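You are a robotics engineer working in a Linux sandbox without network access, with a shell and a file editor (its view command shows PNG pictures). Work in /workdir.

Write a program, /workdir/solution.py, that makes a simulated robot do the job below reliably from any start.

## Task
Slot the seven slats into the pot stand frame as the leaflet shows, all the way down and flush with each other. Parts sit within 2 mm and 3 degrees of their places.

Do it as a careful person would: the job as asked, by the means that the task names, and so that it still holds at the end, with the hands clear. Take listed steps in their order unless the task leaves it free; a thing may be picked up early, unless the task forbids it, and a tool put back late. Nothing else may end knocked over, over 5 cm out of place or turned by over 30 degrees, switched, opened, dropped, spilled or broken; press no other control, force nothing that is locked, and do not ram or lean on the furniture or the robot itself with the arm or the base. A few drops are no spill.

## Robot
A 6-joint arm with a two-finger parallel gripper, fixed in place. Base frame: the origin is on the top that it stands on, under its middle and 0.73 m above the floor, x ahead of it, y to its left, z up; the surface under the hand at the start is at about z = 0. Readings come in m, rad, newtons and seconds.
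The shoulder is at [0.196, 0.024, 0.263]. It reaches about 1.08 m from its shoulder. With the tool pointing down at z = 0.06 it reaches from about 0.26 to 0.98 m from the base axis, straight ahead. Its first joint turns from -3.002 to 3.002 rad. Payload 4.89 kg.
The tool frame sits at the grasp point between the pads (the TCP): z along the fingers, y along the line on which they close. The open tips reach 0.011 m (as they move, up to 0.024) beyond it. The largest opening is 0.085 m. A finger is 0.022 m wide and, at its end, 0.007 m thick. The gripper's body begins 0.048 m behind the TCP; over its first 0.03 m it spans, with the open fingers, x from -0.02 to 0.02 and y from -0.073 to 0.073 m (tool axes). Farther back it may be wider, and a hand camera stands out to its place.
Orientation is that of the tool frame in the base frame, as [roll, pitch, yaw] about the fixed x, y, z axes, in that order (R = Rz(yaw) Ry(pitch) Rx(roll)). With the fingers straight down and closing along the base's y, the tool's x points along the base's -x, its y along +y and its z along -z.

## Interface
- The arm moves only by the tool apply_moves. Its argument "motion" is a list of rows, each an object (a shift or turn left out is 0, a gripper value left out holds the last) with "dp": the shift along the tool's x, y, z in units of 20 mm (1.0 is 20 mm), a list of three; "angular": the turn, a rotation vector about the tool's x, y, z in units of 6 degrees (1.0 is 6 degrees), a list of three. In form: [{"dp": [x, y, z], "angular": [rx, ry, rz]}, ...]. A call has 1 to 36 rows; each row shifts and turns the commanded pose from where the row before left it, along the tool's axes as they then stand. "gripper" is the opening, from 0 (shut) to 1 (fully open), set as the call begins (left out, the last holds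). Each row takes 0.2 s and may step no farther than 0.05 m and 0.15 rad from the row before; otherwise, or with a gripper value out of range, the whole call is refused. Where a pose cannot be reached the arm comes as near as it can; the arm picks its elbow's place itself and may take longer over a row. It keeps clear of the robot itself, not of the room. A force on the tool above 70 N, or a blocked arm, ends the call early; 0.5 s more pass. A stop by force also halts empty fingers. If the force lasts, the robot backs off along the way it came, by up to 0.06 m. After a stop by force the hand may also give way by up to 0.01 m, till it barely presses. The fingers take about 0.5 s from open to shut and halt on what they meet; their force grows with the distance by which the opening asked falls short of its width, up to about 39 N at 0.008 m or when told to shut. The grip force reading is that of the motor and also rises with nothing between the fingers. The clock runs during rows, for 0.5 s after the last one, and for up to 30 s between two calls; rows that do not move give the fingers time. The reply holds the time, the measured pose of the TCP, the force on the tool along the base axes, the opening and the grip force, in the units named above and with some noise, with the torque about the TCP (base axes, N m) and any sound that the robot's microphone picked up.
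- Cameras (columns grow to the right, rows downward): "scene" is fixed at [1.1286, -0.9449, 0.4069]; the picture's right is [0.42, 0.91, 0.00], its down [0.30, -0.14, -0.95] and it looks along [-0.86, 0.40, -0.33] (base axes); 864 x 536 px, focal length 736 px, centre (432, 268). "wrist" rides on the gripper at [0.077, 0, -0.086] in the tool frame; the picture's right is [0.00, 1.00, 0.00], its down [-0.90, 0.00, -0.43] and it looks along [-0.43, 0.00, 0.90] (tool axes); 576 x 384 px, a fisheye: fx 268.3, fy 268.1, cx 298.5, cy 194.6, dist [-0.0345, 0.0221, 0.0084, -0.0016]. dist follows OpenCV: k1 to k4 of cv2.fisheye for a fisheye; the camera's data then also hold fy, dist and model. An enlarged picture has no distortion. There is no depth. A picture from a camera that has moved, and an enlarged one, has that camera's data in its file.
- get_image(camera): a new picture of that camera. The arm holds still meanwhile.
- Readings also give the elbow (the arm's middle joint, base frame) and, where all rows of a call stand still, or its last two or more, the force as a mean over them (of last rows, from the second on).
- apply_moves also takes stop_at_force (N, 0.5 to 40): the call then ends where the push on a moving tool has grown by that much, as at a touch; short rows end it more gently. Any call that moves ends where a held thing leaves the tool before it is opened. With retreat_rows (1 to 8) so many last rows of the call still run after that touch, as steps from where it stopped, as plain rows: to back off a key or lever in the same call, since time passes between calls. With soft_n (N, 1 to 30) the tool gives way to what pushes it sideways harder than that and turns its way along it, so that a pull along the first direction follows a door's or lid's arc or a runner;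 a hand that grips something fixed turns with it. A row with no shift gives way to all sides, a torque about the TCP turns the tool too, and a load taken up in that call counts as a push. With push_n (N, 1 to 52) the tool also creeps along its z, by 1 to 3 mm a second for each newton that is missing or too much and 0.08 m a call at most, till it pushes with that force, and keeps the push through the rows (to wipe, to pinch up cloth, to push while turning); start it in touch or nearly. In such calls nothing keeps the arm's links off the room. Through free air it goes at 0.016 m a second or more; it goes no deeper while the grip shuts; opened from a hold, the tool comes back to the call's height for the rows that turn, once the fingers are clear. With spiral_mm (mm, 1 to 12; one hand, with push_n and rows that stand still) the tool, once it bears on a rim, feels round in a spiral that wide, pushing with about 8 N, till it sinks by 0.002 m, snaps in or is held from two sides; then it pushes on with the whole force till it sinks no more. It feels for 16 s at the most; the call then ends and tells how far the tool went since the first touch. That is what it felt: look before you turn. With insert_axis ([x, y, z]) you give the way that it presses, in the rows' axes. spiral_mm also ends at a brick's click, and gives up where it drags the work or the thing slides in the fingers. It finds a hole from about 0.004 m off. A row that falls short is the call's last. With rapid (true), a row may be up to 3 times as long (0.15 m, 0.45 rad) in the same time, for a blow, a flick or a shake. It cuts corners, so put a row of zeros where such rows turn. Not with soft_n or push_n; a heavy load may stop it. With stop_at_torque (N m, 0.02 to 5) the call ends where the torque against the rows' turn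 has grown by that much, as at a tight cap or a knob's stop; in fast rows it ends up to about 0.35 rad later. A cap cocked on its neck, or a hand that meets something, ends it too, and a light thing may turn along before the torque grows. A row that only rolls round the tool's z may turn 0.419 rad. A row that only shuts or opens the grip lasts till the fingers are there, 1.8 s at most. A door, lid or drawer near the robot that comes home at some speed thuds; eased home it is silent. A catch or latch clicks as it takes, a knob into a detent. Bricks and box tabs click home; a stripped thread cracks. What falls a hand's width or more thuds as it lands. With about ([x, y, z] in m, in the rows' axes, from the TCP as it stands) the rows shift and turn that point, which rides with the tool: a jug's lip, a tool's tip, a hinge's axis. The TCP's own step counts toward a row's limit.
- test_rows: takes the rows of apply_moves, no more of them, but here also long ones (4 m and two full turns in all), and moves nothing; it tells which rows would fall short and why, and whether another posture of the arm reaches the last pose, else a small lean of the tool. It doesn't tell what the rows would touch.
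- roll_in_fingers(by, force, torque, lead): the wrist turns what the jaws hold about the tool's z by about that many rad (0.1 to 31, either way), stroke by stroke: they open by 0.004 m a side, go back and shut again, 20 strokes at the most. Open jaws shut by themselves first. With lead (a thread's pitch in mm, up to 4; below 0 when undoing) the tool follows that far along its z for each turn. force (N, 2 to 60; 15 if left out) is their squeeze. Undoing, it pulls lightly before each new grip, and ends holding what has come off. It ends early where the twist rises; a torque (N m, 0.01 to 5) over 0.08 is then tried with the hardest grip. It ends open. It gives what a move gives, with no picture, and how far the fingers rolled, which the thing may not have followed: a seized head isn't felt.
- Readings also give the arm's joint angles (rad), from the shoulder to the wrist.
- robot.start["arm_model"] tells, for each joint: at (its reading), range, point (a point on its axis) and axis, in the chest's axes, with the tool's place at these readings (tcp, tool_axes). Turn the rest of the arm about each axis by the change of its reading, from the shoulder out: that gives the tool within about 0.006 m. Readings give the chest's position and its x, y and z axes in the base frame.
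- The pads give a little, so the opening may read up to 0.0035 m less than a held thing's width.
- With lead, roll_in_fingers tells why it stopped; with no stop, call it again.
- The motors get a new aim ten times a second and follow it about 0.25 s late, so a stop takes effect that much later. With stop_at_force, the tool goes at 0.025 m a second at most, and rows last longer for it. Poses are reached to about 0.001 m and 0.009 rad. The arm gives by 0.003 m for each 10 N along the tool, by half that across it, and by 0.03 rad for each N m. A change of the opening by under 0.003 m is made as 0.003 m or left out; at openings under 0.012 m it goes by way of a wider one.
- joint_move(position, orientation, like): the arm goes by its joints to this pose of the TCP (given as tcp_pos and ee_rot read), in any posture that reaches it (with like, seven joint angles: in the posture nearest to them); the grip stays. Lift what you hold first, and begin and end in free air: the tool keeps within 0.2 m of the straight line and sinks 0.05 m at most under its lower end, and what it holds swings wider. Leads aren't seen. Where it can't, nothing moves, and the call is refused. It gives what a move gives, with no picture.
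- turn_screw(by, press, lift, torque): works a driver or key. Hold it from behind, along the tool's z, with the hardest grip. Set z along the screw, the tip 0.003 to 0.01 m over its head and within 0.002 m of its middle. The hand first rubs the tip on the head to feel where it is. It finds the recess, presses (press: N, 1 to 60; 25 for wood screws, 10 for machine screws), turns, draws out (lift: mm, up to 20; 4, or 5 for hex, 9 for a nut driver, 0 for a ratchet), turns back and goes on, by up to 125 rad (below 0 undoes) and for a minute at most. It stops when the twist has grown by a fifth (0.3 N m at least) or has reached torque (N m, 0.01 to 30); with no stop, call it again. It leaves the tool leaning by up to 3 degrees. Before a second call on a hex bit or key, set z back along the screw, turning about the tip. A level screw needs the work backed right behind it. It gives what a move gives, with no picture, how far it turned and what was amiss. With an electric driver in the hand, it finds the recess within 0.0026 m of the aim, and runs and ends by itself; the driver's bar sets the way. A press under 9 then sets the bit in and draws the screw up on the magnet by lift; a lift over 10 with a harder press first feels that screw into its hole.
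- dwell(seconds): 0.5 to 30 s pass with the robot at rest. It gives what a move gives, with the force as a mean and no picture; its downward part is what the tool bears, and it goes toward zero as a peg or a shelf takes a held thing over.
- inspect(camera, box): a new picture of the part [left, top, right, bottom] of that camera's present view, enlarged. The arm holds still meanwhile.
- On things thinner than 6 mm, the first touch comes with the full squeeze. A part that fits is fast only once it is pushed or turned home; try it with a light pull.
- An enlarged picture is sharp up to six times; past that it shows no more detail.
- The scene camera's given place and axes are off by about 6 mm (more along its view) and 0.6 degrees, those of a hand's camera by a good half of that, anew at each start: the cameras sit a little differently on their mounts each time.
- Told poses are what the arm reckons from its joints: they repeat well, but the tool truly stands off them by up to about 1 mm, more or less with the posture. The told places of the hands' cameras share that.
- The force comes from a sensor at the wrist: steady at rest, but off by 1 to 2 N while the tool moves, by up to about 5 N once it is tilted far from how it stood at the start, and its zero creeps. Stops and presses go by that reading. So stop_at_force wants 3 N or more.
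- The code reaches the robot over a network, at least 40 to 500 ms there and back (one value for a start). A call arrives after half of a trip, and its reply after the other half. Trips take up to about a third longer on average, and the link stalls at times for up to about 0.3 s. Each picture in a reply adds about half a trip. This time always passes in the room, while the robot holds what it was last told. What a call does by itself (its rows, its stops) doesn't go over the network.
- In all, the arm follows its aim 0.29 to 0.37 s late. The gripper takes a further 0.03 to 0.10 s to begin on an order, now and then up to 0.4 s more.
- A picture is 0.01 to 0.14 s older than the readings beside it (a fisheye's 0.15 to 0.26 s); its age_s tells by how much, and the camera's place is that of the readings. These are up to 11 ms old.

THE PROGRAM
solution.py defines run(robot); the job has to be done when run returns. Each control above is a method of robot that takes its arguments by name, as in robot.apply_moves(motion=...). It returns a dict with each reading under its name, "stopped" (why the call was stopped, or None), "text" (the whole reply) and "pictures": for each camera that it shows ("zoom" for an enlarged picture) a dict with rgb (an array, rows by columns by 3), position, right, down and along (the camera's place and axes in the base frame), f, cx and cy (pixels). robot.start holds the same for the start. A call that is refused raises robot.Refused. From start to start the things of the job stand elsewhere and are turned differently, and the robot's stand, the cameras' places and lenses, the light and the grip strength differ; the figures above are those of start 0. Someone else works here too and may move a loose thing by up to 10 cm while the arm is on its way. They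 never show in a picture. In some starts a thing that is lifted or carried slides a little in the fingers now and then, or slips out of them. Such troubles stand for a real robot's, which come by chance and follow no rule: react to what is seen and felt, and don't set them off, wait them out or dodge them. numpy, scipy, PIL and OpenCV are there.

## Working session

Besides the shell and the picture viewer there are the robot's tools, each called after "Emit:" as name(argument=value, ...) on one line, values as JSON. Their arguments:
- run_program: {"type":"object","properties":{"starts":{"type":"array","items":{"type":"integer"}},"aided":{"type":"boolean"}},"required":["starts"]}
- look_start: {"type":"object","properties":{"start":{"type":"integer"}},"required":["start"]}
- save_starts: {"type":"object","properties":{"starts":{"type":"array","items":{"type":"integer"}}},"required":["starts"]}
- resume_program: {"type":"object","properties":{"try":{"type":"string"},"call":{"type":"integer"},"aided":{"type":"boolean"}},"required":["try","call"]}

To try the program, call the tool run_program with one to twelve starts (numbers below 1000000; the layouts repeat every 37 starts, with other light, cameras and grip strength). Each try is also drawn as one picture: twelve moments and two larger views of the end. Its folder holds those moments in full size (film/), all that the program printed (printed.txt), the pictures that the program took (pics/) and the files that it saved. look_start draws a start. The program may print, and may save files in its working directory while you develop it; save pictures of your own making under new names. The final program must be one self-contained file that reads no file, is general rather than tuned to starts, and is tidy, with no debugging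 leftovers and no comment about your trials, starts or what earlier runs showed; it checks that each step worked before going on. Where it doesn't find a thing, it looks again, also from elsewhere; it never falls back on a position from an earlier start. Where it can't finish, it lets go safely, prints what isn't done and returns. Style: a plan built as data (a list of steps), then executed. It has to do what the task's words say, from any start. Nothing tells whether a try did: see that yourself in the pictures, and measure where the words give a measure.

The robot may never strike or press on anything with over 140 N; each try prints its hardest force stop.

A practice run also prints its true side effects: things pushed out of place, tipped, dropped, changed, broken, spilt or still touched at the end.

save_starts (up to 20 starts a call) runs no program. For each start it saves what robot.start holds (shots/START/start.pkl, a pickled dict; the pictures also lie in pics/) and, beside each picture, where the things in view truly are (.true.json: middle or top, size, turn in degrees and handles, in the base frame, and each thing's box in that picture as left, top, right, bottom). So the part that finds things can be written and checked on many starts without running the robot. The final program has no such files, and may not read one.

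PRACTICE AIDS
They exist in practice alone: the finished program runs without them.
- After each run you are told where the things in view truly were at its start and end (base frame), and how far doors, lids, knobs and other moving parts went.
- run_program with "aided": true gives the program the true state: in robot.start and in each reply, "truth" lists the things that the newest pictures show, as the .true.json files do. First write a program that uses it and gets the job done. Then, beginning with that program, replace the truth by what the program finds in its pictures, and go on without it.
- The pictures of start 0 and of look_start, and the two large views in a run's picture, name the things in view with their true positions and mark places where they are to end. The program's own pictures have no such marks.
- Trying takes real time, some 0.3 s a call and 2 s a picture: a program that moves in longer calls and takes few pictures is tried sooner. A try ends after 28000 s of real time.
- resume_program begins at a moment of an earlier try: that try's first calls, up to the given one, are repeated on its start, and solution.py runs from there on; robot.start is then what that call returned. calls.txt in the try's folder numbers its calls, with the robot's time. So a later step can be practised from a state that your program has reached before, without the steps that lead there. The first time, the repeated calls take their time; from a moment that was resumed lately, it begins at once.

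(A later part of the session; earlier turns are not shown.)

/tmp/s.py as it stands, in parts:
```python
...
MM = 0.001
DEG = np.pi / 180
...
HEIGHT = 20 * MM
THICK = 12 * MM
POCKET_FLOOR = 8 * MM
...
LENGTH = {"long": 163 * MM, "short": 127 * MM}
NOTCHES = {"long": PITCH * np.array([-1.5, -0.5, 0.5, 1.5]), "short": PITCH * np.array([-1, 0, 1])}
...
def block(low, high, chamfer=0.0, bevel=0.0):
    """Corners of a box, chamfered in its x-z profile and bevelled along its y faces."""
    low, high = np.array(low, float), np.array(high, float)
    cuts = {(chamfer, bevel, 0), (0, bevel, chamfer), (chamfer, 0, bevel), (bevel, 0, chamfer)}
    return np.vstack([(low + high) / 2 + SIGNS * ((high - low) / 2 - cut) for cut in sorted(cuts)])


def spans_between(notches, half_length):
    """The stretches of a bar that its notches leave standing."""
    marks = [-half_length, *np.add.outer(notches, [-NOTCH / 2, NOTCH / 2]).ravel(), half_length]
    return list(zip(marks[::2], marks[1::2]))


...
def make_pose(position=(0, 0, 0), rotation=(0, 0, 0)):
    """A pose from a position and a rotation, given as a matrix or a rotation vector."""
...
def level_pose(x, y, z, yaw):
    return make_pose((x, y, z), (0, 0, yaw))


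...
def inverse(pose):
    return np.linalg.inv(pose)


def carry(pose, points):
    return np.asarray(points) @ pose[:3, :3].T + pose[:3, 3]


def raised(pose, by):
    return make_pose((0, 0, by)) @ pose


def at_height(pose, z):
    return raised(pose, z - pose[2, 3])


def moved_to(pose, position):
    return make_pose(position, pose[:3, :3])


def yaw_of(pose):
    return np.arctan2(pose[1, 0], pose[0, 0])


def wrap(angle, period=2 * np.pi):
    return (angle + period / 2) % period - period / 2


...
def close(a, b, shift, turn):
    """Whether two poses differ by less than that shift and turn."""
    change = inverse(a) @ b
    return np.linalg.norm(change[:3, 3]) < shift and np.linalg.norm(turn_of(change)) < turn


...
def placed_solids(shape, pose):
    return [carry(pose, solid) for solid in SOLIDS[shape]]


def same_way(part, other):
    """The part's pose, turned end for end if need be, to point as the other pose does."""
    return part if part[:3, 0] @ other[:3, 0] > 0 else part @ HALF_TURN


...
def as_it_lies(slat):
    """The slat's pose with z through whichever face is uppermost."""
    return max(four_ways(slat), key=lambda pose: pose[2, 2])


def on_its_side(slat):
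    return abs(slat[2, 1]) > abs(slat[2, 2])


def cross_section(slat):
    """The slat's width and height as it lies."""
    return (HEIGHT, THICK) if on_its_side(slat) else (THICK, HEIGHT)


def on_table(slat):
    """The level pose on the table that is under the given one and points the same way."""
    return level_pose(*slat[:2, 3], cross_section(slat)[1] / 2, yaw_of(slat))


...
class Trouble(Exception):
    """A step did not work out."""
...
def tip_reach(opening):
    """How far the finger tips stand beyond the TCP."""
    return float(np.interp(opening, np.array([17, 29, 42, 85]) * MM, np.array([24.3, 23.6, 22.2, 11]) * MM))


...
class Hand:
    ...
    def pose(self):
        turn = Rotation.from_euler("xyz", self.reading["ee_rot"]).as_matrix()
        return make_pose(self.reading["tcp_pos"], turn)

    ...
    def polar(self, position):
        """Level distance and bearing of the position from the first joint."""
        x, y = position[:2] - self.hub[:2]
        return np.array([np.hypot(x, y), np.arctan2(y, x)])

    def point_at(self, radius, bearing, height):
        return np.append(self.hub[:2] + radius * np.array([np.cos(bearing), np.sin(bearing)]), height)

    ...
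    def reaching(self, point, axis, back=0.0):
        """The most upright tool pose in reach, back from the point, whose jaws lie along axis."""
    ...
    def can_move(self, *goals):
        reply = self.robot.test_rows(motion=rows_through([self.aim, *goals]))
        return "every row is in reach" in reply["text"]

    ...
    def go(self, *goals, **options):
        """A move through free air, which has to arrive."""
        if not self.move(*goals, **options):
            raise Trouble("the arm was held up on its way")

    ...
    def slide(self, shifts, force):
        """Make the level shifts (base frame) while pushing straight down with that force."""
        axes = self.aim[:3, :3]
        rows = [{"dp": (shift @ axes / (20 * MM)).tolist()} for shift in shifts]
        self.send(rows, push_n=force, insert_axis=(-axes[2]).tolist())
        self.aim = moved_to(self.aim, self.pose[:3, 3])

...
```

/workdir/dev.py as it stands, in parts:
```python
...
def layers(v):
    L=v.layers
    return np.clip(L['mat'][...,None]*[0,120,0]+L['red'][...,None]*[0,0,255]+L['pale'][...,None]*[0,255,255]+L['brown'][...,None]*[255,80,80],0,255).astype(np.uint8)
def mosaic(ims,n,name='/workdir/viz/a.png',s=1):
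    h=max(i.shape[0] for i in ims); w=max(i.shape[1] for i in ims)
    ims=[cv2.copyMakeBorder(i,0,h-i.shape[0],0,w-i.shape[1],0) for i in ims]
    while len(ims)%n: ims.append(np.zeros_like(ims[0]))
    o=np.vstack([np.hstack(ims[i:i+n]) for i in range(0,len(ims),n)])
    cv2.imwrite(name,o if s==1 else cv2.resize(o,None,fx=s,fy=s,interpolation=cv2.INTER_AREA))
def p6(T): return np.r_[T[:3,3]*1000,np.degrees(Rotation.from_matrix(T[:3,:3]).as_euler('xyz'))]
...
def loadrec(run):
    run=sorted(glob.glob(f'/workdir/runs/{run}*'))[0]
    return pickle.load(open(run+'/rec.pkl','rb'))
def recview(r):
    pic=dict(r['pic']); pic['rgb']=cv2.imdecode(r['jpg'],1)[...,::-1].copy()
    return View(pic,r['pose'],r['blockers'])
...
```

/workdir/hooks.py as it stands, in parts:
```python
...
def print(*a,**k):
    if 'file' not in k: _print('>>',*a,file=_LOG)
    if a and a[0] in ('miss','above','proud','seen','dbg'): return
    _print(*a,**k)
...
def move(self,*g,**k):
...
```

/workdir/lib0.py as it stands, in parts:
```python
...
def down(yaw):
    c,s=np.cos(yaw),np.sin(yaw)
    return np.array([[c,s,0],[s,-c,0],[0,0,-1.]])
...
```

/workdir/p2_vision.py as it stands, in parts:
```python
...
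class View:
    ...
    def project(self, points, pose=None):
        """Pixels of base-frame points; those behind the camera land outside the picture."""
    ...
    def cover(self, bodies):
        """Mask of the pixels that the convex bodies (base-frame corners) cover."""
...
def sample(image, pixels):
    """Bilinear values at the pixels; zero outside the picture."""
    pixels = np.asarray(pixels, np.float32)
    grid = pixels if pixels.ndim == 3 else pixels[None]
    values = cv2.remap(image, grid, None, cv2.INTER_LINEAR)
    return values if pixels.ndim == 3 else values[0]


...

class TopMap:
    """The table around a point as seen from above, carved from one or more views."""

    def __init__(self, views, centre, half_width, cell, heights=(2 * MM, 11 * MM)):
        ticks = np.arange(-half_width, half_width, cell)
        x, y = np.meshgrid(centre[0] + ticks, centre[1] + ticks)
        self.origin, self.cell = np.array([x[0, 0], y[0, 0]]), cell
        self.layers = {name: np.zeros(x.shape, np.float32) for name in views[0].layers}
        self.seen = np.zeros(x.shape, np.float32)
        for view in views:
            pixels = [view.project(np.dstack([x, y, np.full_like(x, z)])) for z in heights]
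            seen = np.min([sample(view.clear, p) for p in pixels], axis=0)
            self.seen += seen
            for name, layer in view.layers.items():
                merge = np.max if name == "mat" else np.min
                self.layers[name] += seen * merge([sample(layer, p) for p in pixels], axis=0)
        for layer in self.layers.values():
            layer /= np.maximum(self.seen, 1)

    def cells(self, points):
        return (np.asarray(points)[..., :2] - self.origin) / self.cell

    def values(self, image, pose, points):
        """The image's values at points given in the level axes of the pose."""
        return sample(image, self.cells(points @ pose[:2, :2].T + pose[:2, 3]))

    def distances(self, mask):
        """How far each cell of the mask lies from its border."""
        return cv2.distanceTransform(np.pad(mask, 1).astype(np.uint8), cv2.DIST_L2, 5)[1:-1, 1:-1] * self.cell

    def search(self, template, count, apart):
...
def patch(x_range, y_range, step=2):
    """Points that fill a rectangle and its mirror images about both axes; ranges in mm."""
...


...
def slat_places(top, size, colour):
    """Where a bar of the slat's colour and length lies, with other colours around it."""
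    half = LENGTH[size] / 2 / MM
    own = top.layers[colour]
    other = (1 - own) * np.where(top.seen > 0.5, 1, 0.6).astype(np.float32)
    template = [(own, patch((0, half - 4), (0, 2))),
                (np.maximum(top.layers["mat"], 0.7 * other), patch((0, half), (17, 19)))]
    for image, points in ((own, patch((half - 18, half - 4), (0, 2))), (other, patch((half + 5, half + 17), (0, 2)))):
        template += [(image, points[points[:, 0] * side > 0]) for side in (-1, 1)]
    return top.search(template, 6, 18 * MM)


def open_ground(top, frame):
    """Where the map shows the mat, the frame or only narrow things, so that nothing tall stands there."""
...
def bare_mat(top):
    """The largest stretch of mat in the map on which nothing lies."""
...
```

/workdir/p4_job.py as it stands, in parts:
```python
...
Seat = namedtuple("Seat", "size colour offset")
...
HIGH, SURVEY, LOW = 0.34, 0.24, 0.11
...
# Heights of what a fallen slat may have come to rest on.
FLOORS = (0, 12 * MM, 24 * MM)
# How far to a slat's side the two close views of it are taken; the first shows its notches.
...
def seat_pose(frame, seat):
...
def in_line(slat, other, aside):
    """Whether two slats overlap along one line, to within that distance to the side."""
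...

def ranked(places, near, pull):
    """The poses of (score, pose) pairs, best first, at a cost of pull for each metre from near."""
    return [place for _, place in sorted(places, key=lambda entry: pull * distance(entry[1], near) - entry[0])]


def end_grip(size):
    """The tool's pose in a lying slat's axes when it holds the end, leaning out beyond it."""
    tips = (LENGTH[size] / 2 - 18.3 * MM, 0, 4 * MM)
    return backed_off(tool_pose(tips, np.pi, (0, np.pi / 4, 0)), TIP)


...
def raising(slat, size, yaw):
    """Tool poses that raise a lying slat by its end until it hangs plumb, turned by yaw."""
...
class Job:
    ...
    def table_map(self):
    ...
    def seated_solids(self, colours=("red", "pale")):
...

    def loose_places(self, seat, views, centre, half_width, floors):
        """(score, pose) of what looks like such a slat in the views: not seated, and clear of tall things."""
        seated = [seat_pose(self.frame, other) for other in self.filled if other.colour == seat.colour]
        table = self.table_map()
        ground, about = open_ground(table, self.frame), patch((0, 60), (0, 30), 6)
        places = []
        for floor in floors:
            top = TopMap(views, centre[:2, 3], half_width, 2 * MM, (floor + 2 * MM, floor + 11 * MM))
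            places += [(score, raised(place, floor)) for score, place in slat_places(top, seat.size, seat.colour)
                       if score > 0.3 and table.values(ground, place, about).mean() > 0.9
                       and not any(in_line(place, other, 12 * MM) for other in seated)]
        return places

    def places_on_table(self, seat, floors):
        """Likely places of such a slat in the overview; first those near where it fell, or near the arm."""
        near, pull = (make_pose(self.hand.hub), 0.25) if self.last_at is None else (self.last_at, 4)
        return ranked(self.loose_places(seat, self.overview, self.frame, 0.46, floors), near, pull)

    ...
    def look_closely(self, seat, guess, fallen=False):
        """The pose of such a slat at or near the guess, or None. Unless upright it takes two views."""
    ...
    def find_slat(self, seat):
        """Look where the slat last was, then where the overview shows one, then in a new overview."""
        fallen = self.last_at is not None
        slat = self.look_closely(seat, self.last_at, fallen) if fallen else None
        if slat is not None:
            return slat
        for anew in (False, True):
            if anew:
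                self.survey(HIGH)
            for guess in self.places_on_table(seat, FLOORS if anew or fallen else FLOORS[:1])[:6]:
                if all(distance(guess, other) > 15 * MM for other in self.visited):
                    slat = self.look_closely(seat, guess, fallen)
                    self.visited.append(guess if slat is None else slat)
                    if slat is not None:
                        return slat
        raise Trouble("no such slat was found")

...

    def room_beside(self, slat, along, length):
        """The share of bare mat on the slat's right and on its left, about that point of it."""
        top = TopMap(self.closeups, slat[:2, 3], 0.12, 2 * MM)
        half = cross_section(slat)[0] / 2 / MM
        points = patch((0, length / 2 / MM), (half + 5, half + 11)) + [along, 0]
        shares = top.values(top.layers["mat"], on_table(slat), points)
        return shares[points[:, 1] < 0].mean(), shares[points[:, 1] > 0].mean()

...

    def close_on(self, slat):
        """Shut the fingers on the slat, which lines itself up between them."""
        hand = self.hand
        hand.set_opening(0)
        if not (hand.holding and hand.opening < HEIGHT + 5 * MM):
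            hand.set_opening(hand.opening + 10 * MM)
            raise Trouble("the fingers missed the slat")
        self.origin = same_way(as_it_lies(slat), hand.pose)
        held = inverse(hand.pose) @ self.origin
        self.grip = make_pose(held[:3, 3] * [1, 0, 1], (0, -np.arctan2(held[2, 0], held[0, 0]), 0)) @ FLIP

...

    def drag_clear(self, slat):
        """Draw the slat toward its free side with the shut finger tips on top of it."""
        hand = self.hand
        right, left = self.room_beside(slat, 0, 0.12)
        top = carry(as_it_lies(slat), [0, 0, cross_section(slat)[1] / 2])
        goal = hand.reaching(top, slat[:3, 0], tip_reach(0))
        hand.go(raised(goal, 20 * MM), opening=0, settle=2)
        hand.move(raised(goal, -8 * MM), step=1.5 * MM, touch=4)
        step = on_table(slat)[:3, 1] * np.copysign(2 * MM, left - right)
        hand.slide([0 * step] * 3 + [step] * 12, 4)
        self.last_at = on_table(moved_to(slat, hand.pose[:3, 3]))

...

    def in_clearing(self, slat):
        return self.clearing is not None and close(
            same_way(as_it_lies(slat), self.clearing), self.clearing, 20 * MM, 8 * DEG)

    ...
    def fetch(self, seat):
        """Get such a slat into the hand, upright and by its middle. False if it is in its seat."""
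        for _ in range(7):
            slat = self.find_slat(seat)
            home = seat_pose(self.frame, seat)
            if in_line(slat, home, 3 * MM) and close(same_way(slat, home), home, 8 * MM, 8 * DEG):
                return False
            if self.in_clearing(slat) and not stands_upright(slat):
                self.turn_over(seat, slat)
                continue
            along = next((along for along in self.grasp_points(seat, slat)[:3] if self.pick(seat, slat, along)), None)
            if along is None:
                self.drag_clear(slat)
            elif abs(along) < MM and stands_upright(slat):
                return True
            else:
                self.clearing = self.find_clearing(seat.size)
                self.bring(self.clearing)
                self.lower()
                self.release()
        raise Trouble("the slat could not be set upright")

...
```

View /workdir/viz/a.png

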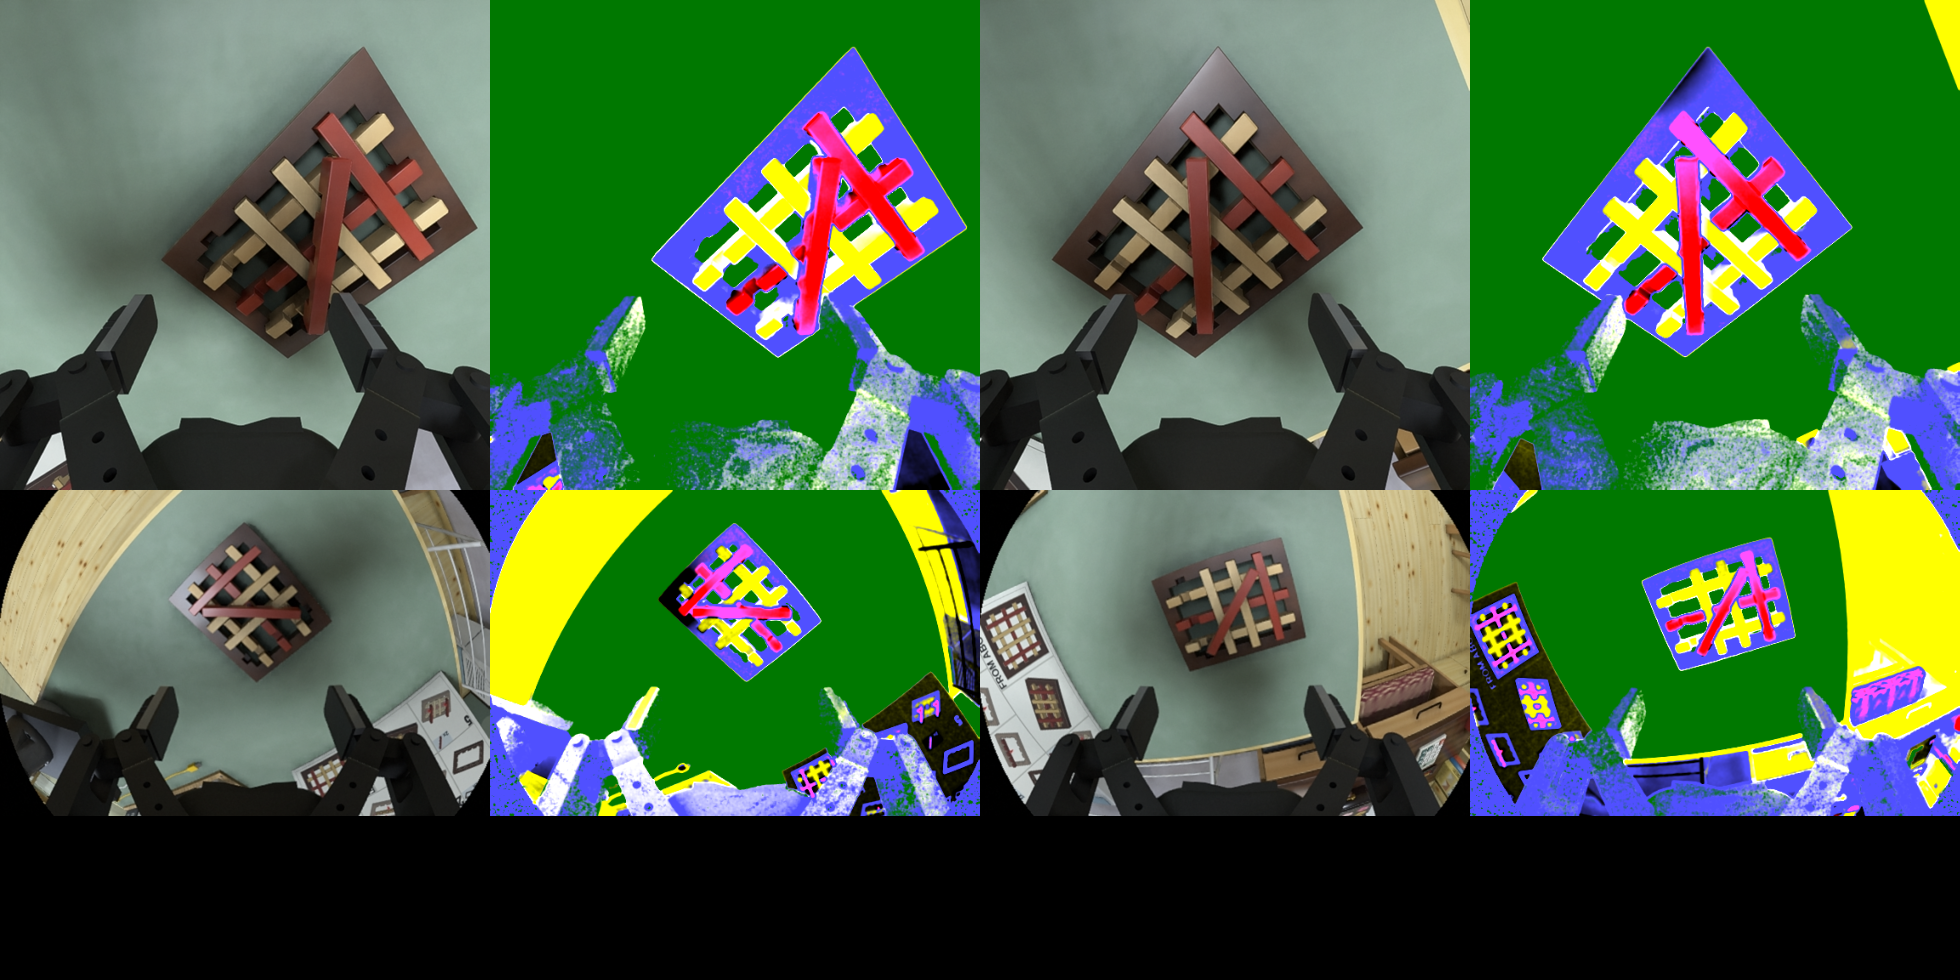

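```bash
cd /workdir && python3 - <<'E'
s=open('p2_vision.py').read()
a=s.index('class TopMap:'); b=s.index('    def cells(self, points):')
s=s[:a]+'''class TopMap:
    """The table around a point as seen from above, carved from one or more views.

    Beside the colours it has a layer for where the views show the known bodies.
    """

    def __init__(self, views, centre, half_width, cell, heights=(2 * MM, 11 * MM), known=()):
        ticks = np.arange(-half_width, half_width, cell)
        x, y = np.meshgrid(centre[0] + ticks, centre[1] + ticks)
        self.origin, self.cell = np.array([x[0, 0], y[0, 0]]), cell
        self.layers = {name: np.zeros(x.shape, np.float32) for name in [*views[0].layers, "known"]}
        self.seen = np.zeros(x.shape, np.float32)
        for view in views:
            pixels = [view.project(np.dstack([x, y, np.full_like(x, z)])) for z in heights]
            seen = np.min([sample(view.clear, p) for p in pixels], axis=0)
            self.seen += seen
            for name, layer in dict(view.layers, known=cv2.dilate(view.cover(known), None)).items():
                merge = np.max if name in ("mat", "known") else np.min
                self.layers[name] += seen * merge([sample(layer, p) for p in pixels], axis=0)
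        for layer in self.layers.values():
            layer /= np.maximum(self.seen, 1)

'''+s[b:]
s=s.replace('''    """Where a bar of the slat's colour and length lies, with other colours around it."""
    half = LENGTH[size] / 2 / MM
    own = top.layers[colour]
    other = (1 - own) * np.where(top.seen > 0.5, 1, 0.6).astype(np.float32)
''','''    """Where a bar of the slat's colour and length lies, other than a known one, with other colours around it."""
    half = LENGTH[size] / 2 / MM
    own = top.layers[colour] * (1 - 0.45 * top.layers["known"])
    other = np.maximum(1 - own, top.layers["known"]) * np.where(top.seen > 0.5, 1, 0.6).astype(np.float32)
''')
open('p2_vision.py','w').write(s)
E
cat > t26.py <<'E'
from dev import *
from multiprocessing import Pool
FL=eval(os.environ.get('FL','FLOORS'))
def state(R,n):
    last={}
    for r in R[:n+1]:
        tr=r.get('truth') or []
        for name in set(t['name'] for t in tr):
            L=[t for t in tr if t['name']==name]
            last[name]=L
    return last
def one(run):
    R=loadrec(run); out=[run]
    for n,r in enumerate(R):
        pair=r['who']=='look_along' and R[n-1]['who']=='look_along' and n>0
        if not(pair or r['who']=='place'): continue
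        tr=r['truth']; F=[t for t in tr if 'frame' in t['name']]
        if not F: continue
        F=F[0]
        if np.linalg.norm(np.array(F['centre'][:2])-r['tool'][:2,3])>0.16: continue
        vs=[recview(R[n-1]),recview(r)] if pair else [recview(r)]
        sl=[t for t in tr if 'slat' in t['name']]
        isseat=lambda t: abs(t['centre'][2]-0.018)<.0015 and t['tilt']<3
        for colour in('red','pale'):
            known=[b for t in sl if isseat(t) and colour in t['name'] for b in placed_solids(t['name'].split()[0],level_pose(*t['centre'],t['yaw']*DEG))]
            tops=[TopMap(vs,r['tool'][:2,3],0.2,2*MM,(f+2*MM,f+11*MM),known) for f in FL]
            for size in('long','short'):
                loose=[t for t in sl if not isseat(t) and t['name'].startswith(size+' '+colour)]
                P=[(s,p,f) for top,f in zip(tops,FL) for s,p in slat_places(top,size,colour)]
                hit=lambda p,t: np.linalg.norm(p[:2,3]-t['centre'][:2])<0.025 and abs(wrap(yaw_of(p)-t['yaw']*DEG,np.pi))<12*DEG
                for t in loose:
                    if pair and np.linalg.norm(np.array(t['centre'][:2])-r['tool'][:2,3])<0.06:
                        out.append(f"  {n} true {t['name']} z {t['foot_top_z']} "+str([round(max([s for s,p,g in P if g==f and hit(p,t)]+[0]),2) for f in FL]))
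                fp=[(round(s,2),f,p6(p)[[0,1,5]]) for s,p,f in P if s>0.22 and not any(hit(p,t) for t in loose) and np.linalg.norm(p[:2,3]-F['centre'][:2])<0.1]
                if fp: out.append(f"  {n} {r['who']} FALSE {size} {colour} {max(fp,key=lambda e:e[0])}")
    return '\n'.join(out)
for o in Pool(2).imap(one,sys.argv[1:]): print(o)
E
FL="(0,14*MM,28*MM)" python3 t26.py 020_start26 020_start24 020_start29 019_start18 019_start11
```

```text
020_start26
  16 true long red slat z [0.0, 0.053] [0.26, 0.42, 0.14]
  16 look_along FALSE short red (0.41, 0.028, array([ 404.5, -462. ,   64. ]))
  17 true long red slat z [0.0, 0.053] [0.89, 0.76, 0.25]
  17 look_along FALSE short red (0.6, 0, array([ 402.9, -450.1,   72. ]))
  18 true long red slat z [0.0, 0.053] [0.28, 0.42, 0.13]
  18 look_along FALSE short red (0.39, 0.028, array([ 406.2, -463.8,   64. ]))
  36 true long pale slat z [0.02, 0.032] [0.24, 0.78, 0.75]
  36 look_along FALSE long pale (0.23, 0, array([ 389.1, -566.4,   60. ]))
  36 look_along FALSE short pale (0.56, 0.014, array([ 391.1, -562.4,   48. ]))
  40 true long pale slat z [0.0, 0.02] [0.93, 0.73, 0.14]
  62 true short pale slat z [0.0, 0.02] [0.99, 0.84, 0.33]
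  81 true short red slat z [0.0, 0.02] [0.94, 0.86, 0.15]
  82 true short red slat z [0.0, 0.02] [0.97, 0.95, 0.27]
  97 look_along FALSE long red (0.26, 0.028, array([ 377.7, -516.3,   96. ]))
  97 true short red slat z [0.028, 0.048] [0, 0.18, 0.52]
  106 look_along FALSE long red (0.26, 0.028, array([ 377.7, -517.2,   92. ]))
  106 true short red slat z [0.028, 0.048] [0, 0.17, 0.6]
020_start24
  16 true long red slat z [0.0, 0.02] [0.75, 0.85, 0.11]
  16 look_along FALSE short red (0.51, 0, array([ 347.8, -658. ,   80. ]))
  27 true long pale slat z [0.0, 0.012] [1.0, 0.7, 0.17]
  28 true long pale slat z [0.0, 0.012] [1.0, 0.72, 0.19]
  29 true long pale slat z [0.0, 0.012] [1.0, 0.68, 0.14]
  29 true short pale slat z [0.0, 0.02] [0.98, 1.0, 0.43]
  39 true short pale slat z [0.0, 0.02] [0.98, 1.0, 0.46]
  51 look_along FALSE long pale (0.25, 0.014, array([ 336.8, -677.7,  104. ]))
  51 true short pale slat z [0.028, 0.048] [0.22, 0.25, 0.41]
  69 look_along FALSE long red (0.3, 0, array([ 400.1, -632. ,  132. ]))
  69 true short red slat z [0.028, 0.04] [0.11, 0.39, 0.62]
  70 look_along FALSE long red (0.33, 0, array([ 398.5, -635.1,  136. ]))
  70 true short red slat z [0.028, 0.04] [0.17, 0.45, 0.65]
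  71 look_along FALSE long red (0.27, 0, array([ 398.4, -635. ,  132. ]))
  71 true short red slat z [0.028, 0.04] [0.13, 0.36, 0.65]
020_start29
  16 true long red slat z [0.02, 0.04] [0.21, 0.54, 0.89]
  16 look_along FALSE short red (0.46, 0.028, array([ 274.9, -650.1,  128. ]))
  35 true long pale slat z [0.0, 0.045] [0.33, 0.48, 0.79]
  35 look_along FALSE long pale (0.31, 0, array([ 269.8, -573. ,  132. ]))
  35 look_along FALSE short pale (0.39, 0.028, array([ 259.8, -561. ,  132. ]))
  39 true long pale slat z [0.0, 0.02] [0.94, 0.69, 0.14]
  55 look_along FALSE long pale (0.34, 0, array([ 338.5, -648.5,   44. ]))
  55 true short pale slat z [0.017, 0.04] [0.13, 0.34, 0.57]
  55 look_along FALSE short pale (0.35, 0, array([ 324.5, -660.5,   44. ]))
  73 look_along FALSE long red (0.25, 0, array([ 271.7, -570.5,   44. ]))
  73 true short red slat z [0.02, 0.04] [0.17, 0.58, 0.78]
019_start18
  42 true short red slat z [0.017, 0.04] [0.08, 0.48, 0.7]
  53 true short red slat z [0.017, 0.04] [0.08, 0.51, 0.7]
019_start11
  16 true long red slat z [0.02, 0.04] [0.41, 0.71, 0.78]
  16 look_along FALSE long red (0.24, 0, array([ 243.7, -690.8,   28. ]))
  16 look_along FALSE short red (0.56, 0.028, array([ 281.7, -652.8,   36. ]))
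  17 true long red slat z [0.02, 0.04] [0.21, 0.62, 0.82]
  17 look_along FALSE short red (0.43, 0.028, array([ 280.9, -655.4,   36. ]))
```

```bash
cd /workdir && python3 - <<'E'
s=open('p4_job.py').read()
s=s.replace("FLOORS = (0, 12 * MM, 24 * MM)","FLOORS = (0, 14 * MM, 28 * MM)")
a=s.index('    def loose_places(self'); b=s.index('    def places_on_table(self')
s=s[:a]+'''    def loose_places(self, seat, views, centre, half_width, floors):
        """(score, pose) of what looks like such a slat in the views: not seated, and clear of tall things."""
        table = self.table_map()
        ground, about = open_ground(table, self.frame), patch((0, 60), (0, 30), 6)
        places = []
        for floor in floors:
            top = TopMap(views, centre[:2, 3], half_width, 2 * MM, (floor + 2 * MM, floor + 11 * MM),
                         self.seated_solids([seat.colour]))
            places += [(score, raised(place, floor)) for score, place in slat_places(top, seat.size, seat.colour)
                       if score > 0.3 and table.values(ground, place, about).mean() > 0.9]
        return places

'''+s[b:]
s=s.replace('''        slat = self.look_closely(seat, self.last_at, fallen) if fallen else None
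        if slat is not None:
            return slat
''','''        slat = self.look_closely(seat, self.last_at, fallen) if fallen else None
        if slat is not None:
            self.visited.append(slat)
            return slat
''')
a=s.index('    def room_beside(self'); b=s.index('    def close_on(self')
s=s[:a]+'''    def free_share(self, seat, slat):
        """A function that tells which share of some points, in the slat's level axes, has nothing else on it."""
        corner = np.array([LENGTH[seat.size], THICK, HEIGHT]) / 2
        top = TopMap(self.closeups, slat[:2, 3], 0.2, 2 * MM, known=[carry(slat, block(-corner, corner))])
        free = np.minimum(top.layers["mat"] + top.layers["known"], 1)
        return lambda points: top.values(free, on_table(slat), points).mean()

    def grasp_points(self, seat, slat):
        """Where along the slat to take it: first where there is room, and near its middle."""
        points = [np.mean(span) for span in spans_between(NOTCHES[seat.size], LENGTH[seat.size] / 2)]
        if seat.size == "short" and not on_its_side(slat):
            points.append(0.0)
        if slat[2, 3] > POCKET_FLOOR + HEIGHT:
            return sorted(points, key=abs)
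        free, fingers = self.free_share(seat, slat), finger_patches(slat)
        return sorted(points, key=lambda along: (min(free(side + [along, 0]) for side in fingers) < 0.6, abs(along)))

'''+s[b:]
a=s.index('    def drag_clear(self'); b=s.index('    def in_clearing(self')
s=s[:a]+'''    def way_out(self, seat, slat):
        """A short level shift of the slat over bare mat, after which the fingers have room at it."""
        free, fingers = self.free_share(seat, slat), finger_patches(slat)
        body = patch((0, LENGTH[seat.size] / 2 / MM), (0, cross_section(slat)[0] / 2 / MM))

        def merit(shift):
            return (min(free(side + shift) for side in fingers) - np.linalg.norm(shift) / 0.4
                    + 4 * min(free(body + share * shift) for share in (0.25, 0.5, 0.75, 1)))

        shifts = [length * np.array([np.cos(angle), np.sin(angle)])
                  for length in np.arange(15, 101, 5) * MM for angle in np.arange(0, 360, 15) * DEG]
        return on_table(slat)[:3, :2] @ max(shifts, key=merit)

    def drag_clear(self, seat, slat):
        """Draw the slat out into the open with the shut finger tips on top of it."""
        hand = self.hand
        top = carry(as_it_lies(slat), [0, 0, cross_section(slat)[1] / 2])
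        goal = hand.reaching(top, slat[:3, 0], tip_reach(0))
        hand.go(raised(goal, 20 * MM), opening=0, settle=2)
        hand.move(raised(goal, -8 * MM), step=1.5 * MM, touch=4)
        shift = self.way_out(seat, slat)
        hand.slide([0 * shift] * 3 + [shift / 30] * 30, 4)
        self.last_at = on_table(moved_to(slat, hand.pose[:3, 3]))

    def find_clearing(self, size):
        """A place on bare mat, far from tall things, where the arm can stand a slat on end."""
        hand, top = self.hand, self.table_map()
        bare, ground = top.distances(bare_mat(top)), top.distances(open_ground(top, self.frame))
        under_slat, under_hand = (np.linspace((a, 0), (b, 0), 12) for a, b in ((-0.08, 0.09), (-0.05, 0.18)))

        def room(place):
            return min(top.values(bare, place, under_slat).min() / 0.06,
                       top.values(ground, place, under_hand).min() / 0.14)

        bearings = hand.polar(self.frame[:3, 3])[1] + np.arange(-50, 51, 2) * DEG
        places = [max((level_pose(*hand.point_at(radius, bearing, HEIGHT / 2), bearing + yaw)
                       for bearing in bearings), key=room)
                  for radius in np.arange(0.46, 0.67, 0.02) for yaw in np.arange(-30, 31, 15) * DEG]
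        for place in sorted(places, key=room, reverse=True):
            one_way, other_way = (raising(place, size, side * np.pi / 4) for side in (-1, 1))
            if room(place) > 0.4 and hand.can_move(at_height(one_way[0], LOW), *one_way, *other_way[::-1]):
                return place
        raise Trouble("there is no free place to lay the slat")

'''+s[b:]
s=s.replace("self.drag_clear(slat)","self.drag_clear(seat, slat)")
s=s.replace('''def end_grip(size):''','''def finger_patches(slat):
    """The points, in the slat's level axes, that the finger on its right and on its left comes down on."""
    half = cross_section(slat)[0] / 2 / MM
    points = patch((0, 11), (half + 5, half + 13))
    return points[points[:, 1] < 0], points[points[:, 1] > 0]


def end_grip(size):''')
open('p4_job.py','w').write(s)
E
grep -n "in_line" p*.py; cat > t27.py <<'E'
from dev import *
R=loadrec('020_start28')
import re
L=open('runs/020_start28/log.txt').read().split('\n')
ims=[];seen=[]
views=[]
class J(Job):
    def __init__(s): pass
for l in L:
    m=re.match(r'  view (\d+) look_along',l)
    if m: views.append(int(m.group(1)))
    if l.startswith('= drag_clear'):
        v=np.array(l[l.index('[')+1:l.index(']')].split(),float)
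        if any(np.linalg.norm(v[:2]-u[:2])<5 for u in seen): continue
        seen.append(v)
        slat=make_pose(v[:3]*MM,Rotation.from_euler('xyz',v[3:],degrees=True).as_matrix())
        j=J(); j.closeups=[recview(R[n]) for n in views[-2:]]
        seat=Seat('long','pale',0)
        t=time.time(); sh=j.way_out(seat,slat); print(v,sh/MM,np.array(j.grasp_points(seat,slat))/MM,time.time()-t)
        corner = np.array([LENGTH[seat.size], THICK, HEIGHT]) / 2
        top = TopMap(j.closeups, slat[:2, 3], 0.2, 2 * MM, known=[carry(slat, block(-corner, corner))])
        im=cv2.resize(layers(top),None,fx=2.5,fy=2.5)
        for P,c in ((slat,(255,255,255)),(make_pose(sh)@slat,(255,0,255))):
            h=cv2.convexHull(np.round((top.cells(carry(P,block(-corner,corner)))+.5)*2.5).astype(np.int32)); cv2.polylines(im,[h],True,c,1)
        ims.append(im)
mosaic(ims,4)
E
python3 t27.py
```

```text
p4_job.py:27:def in_line(slat, other, aside):
p4_job.py:407:            if in_line(slat, home, 3 * MM) and close(same_way(slat, home), home, 8 * MM, 8 * DEG):
[ 329.67 -631.75   10.      0.      0.    137.58] [-22.19  11.51   0.  ] [  0. -36.  36. -71.  71.] 0.12187910079956055
[ 323.56 -639.38    5.64  -88.46    0.3   139.18] [-45.41  39.22   0.  ] [ 36.  71.   0. -36. -71.] 0.1314067840576172
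[ 338.35 -621.2     6.07  -91.59   -0.02  139.21] [-12.4   -8.43   0.  ] [  0. -36.  36. -71.  71.] 0.1333932876586914
[ 324.57 -644.84    6.11  -88.96   -0.    139.28] [-4.95 14.16  0.  ] [ 36.  71.   0. -36. -71.] 0.1286180019378662
[ 350.01 -604.19    2.16 -174.47    0.19  139.24] [-11.25  16.53   0.  ] [  0. -36.  36. -71.  71.] 0.11868143081665039
[ 340.82 -626.25    7.65   84.82   -0.43  139.15] [-12.41  -8.42   0.  ] [  0. -36.  36. -71.  71.] 0.12534713745117188
[ 271.51 -724.27   10.      0.      0.    143.68] [-80.57  59.23   0.  ] [  0. -36.  36. -71.  71.] 0.11258602142333984
```

View /workdir/viz/a.png

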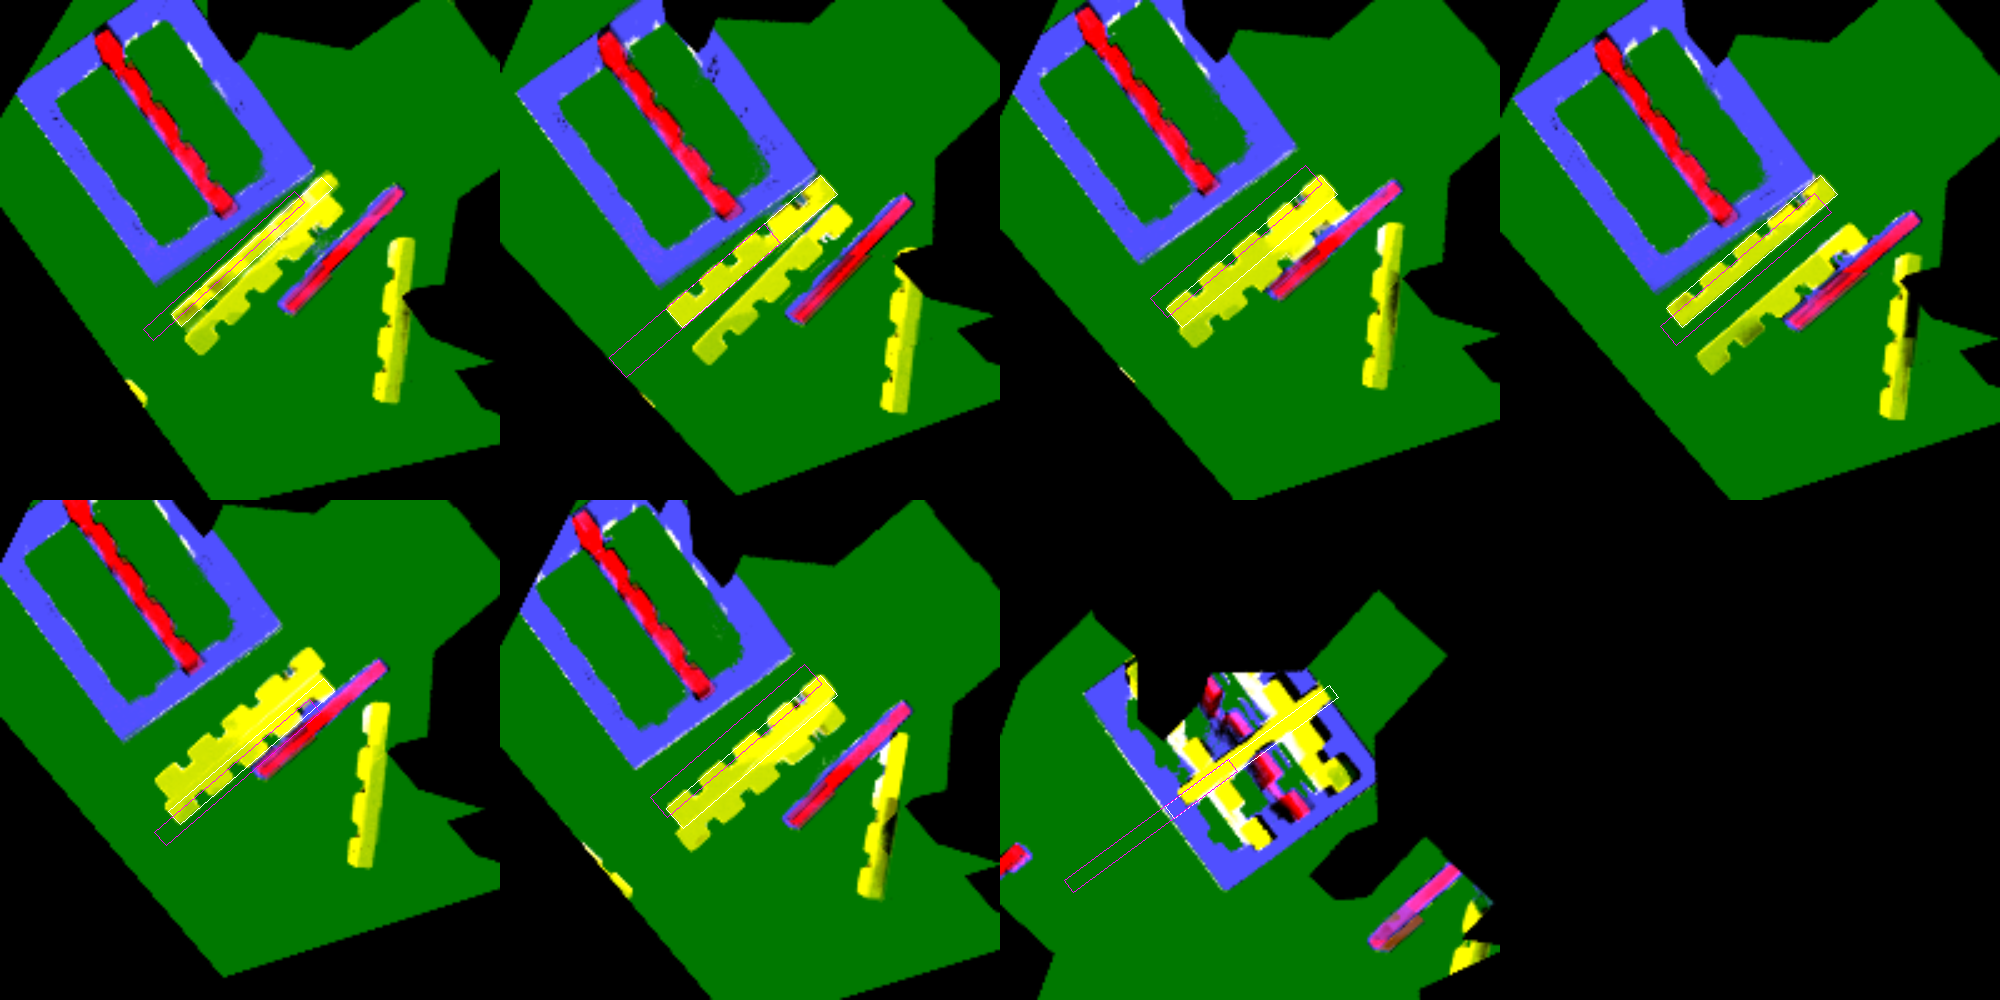

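```bash
cd /workdir && python3 - <<'E'
s=open('p4_job.py').read()
a=s.index('    def way_out(self'); b=s.index('    def find_clearing(self')
s=s[:a]+'''    def way_out(self, seat, slat):
        """A short level shift of the slat over bare mat, after which the fingers have room at it."""
        free = self.free_share(seat, slat)
        body = patch((0, LENGTH[seat.size] / 2 / MM), (0, cross_section(slat)[0] / 2 / MM))

        def merit(shift):
            room = max(finger_room(free, slat, shift + [along, 0]) for along in teeth(seat.size))
            blocked = 1 - min(free(body + share * shift) for share in (0.25, 0.5, 0.75, 1))
            return room - 4 * blocked - np.linalg.norm(shift) / 0.5

        best = max((length * np.array([np.cos(angle), np.sin(angle)]) for length in np.arange(20, 91, 10) * MM
                    for angle in np.arange(0, 360, 15) * DEG), key=merit)
        if merit(best) < 0.2:
            raise Trouble("the slat is hemmed in")
        return on_table(slat)[:3, :2] @ best

    def drag_clear(self, seat, slat):
        """Draw the slat out into the open with the shut finger tips on top of it."""
        hand = self.hand
        shift = self.way_out(seat, slat)
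        top = carry(as_it_lies(slat), [0, 0, cross_section(slat)[1] / 2])
        goal = hand.reaching(top, slat[:3, 0], tip_reach(0))
        hand.go(raised(goal, 20 * MM), opening=0, settle=2)
        hand.move(raised(goal, -8 * MM), step=1.5 * MM, touch=4)
        hand.slide([0 * shift] * 3 + [shift / 30] * 30, 4)
        self.last_at = on_table(moved_to(slat, hand.pose[:3, 3]))

'''+s[b:]
s=s.replace('''        points = [np.mean(span) for span in spans_between(NOTCHES[seat.size], LENGTH[seat.size] / 2)]
        if seat.size == "short" and not on_its_side(slat):
            points.append(0.0)
''','''        points = teeth(seat.size)
        if seat.size == "short" and not on_its_side(slat):
            points.append(0.0)
''')
s=s.replace('''        free, fingers = self.free_share(seat, slat), finger_patches(slat)
        return sorted(points, key=lambda along: (min(free(side + [along, 0]) for side in fingers) < 0.6, abs(along)))
''','''        free = self.free_share(seat, slat)
        return sorted(points, key=lambda along: (finger_room(free, slat, [along, 0]) < 0.75, abs(along)))
''')
a=s.index('def finger_patches'); b=s.index('def end_grip')
s=s[:a]+'''def teeth(size):
    """Where along a slat the middles of its teeth are."""
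    return [np.mean(span) for span in spans_between(NOTCHES[size], LENGTH[size] / 2)]


def finger_room(free, slat, point):
    """The free share of the table under the worse placed finger, when they take the slat at that point."""
    half = cross_section(slat)[0] / 2 / MM
    under = patch((0, 12), (half + 6, half + 16))
    return min(free(under[under[:, 1] * side > 0] + point) for side in (-1, 1))


'''+s[b:]
a=s.index('def in_line'); b=s.index('def ranked')
s=s[:a]+'''def sits_in(slat, home):
    """Whether the slat is in the pockets of that seat, if not yet all the way down."""
    return abs((inverse(home) @ slat)[1, 3]) < 3 * MM and close(same_way(slat, home), home, 8 * MM, 6 * DEG)


'''+s[b:]
s=s.replace('''            home = seat_pose(self.frame, seat)
            if in_line(slat, home, 3 * MM) and close(same_way(slat, home), home, 8 * MM, 8 * DEG):
''','''            if sits_in(slat, seat_pose(self.frame, seat)):
''')
open('p4_job.py','w').write(s)
E
sed -i 's/        t=time.time(); sh=j.way_out(seat,slat);/        t=time.time()\n        try: sh=j.way_out(seat,slat)\n        except Trouble as e: print(e); sh=np.zeros(3)\n        pass;/' t27.py; python3 t27.py
```

```text
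[ 329.67 -631.75   10.      0.      0.    137.58] [-26.63  13.82   0.  ] [  0. -36.  36. -71.  71.] 0.17768025398254395
[ 323.56 -639.38    5.64  -88.46    0.3   139.18] [-15.14  13.07   0.  ] [ 71.   0. -36.  36. -71.] 0.16454148292541504
[ 338.35 -621.2     6.07  -91.59   -0.02  139.21] [-16.54 -11.24   0.  ] [  0. -36.  36. -71.  71.] 0.16642498970031738
[ 324.57 -644.84    6.11  -88.96   -0.    139.28] [-11.26  16.53   0.  ] [  0. -36.  36. -71.  71.] 0.16429901123046875
[ 350.01 -604.19    2.16 -174.47    0.19  139.24] [-15.15  13.06   0.  ] [  0. -36.  36. -71.  71.] 0.16487407684326172
[ 340.82 -626.25    7.65   84.82   -0.43  139.15] [ 11.23 -16.55   0.  ] [  0. -36.  36. -71.  71.] 0.1727609634399414
[ 271.51 -724.27   10.      0.      0.    143.68] [ 16.11 -11.85   0.  ] [  0. -36.  36. -71.  71.] 0.1595458984375
```

```bash
cd /workdir && python3 - <<'E'
s=open('p4_job.py').read()
s=s.replace('''            room = max(finger_room(free, slat, shift + [along, 0]) for along in teeth(seat.size))
            blocked = 1 - min(free(body + share * shift) for share in (0.25, 0.5, 0.75, 1))
            return room - 4 * blocked - np.linalg.norm(shift) / 0.5
''','''            rooms = sorted(finger_room(free, slat, shift + [along, 0]) for along in teeth(seat.size))
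            blocked = 1 - min(free(body + share * shift) for share in (0.25, 0.5, 0.75, 1))
            return np.mean(rooms[-2:]) - 4 * blocked - np.linalg.norm(shift) / 0.5
''')
open('p4_job.py','w').write(s)
E
python3 t27.py
```

```text
[ 329.67 -631.75   10.      0.      0.    137.58] [-26.63  13.82   0.  ] [  0. -36.  36. -71.  71.] 0.16119813919067383
[ 323.56 -639.38    5.64  -88.46    0.3   139.18] [-37.84  32.68   0.  ] [ 71.   0. -36.  36. -71.] 0.17227911949157715
[ 338.35 -621.2     6.07  -91.59   -0.02  139.21] [-18.89  -6.58   0.  ] [  0. -36.  36. -71.  71.] 0.16533970832824707
[ 324.57 -644.84    6.11  -88.96   -0.    139.28] [-11.26  16.53   0.  ] [  0. -36.  36. -71.  71.] 0.16040802001953125
[ 350.01 -604.19    2.16 -174.47    0.19  139.24] [-37.87  32.64   0.  ] [  0. -36.  36. -71.  71.] 0.1661829948425293
[ 340.82 -626.25    7.65   84.82   -0.43  139.15] [-18.89  -6.56   0.  ] [  0. -36.  36. -71.  71.] 0.16719579696655273
[ 271.51 -724.27   10.      0.      0.    143.68] [ 48.34 -35.54   0.  ] [  0. -36.  36. -71.  71.] 0.16252446174621582
```

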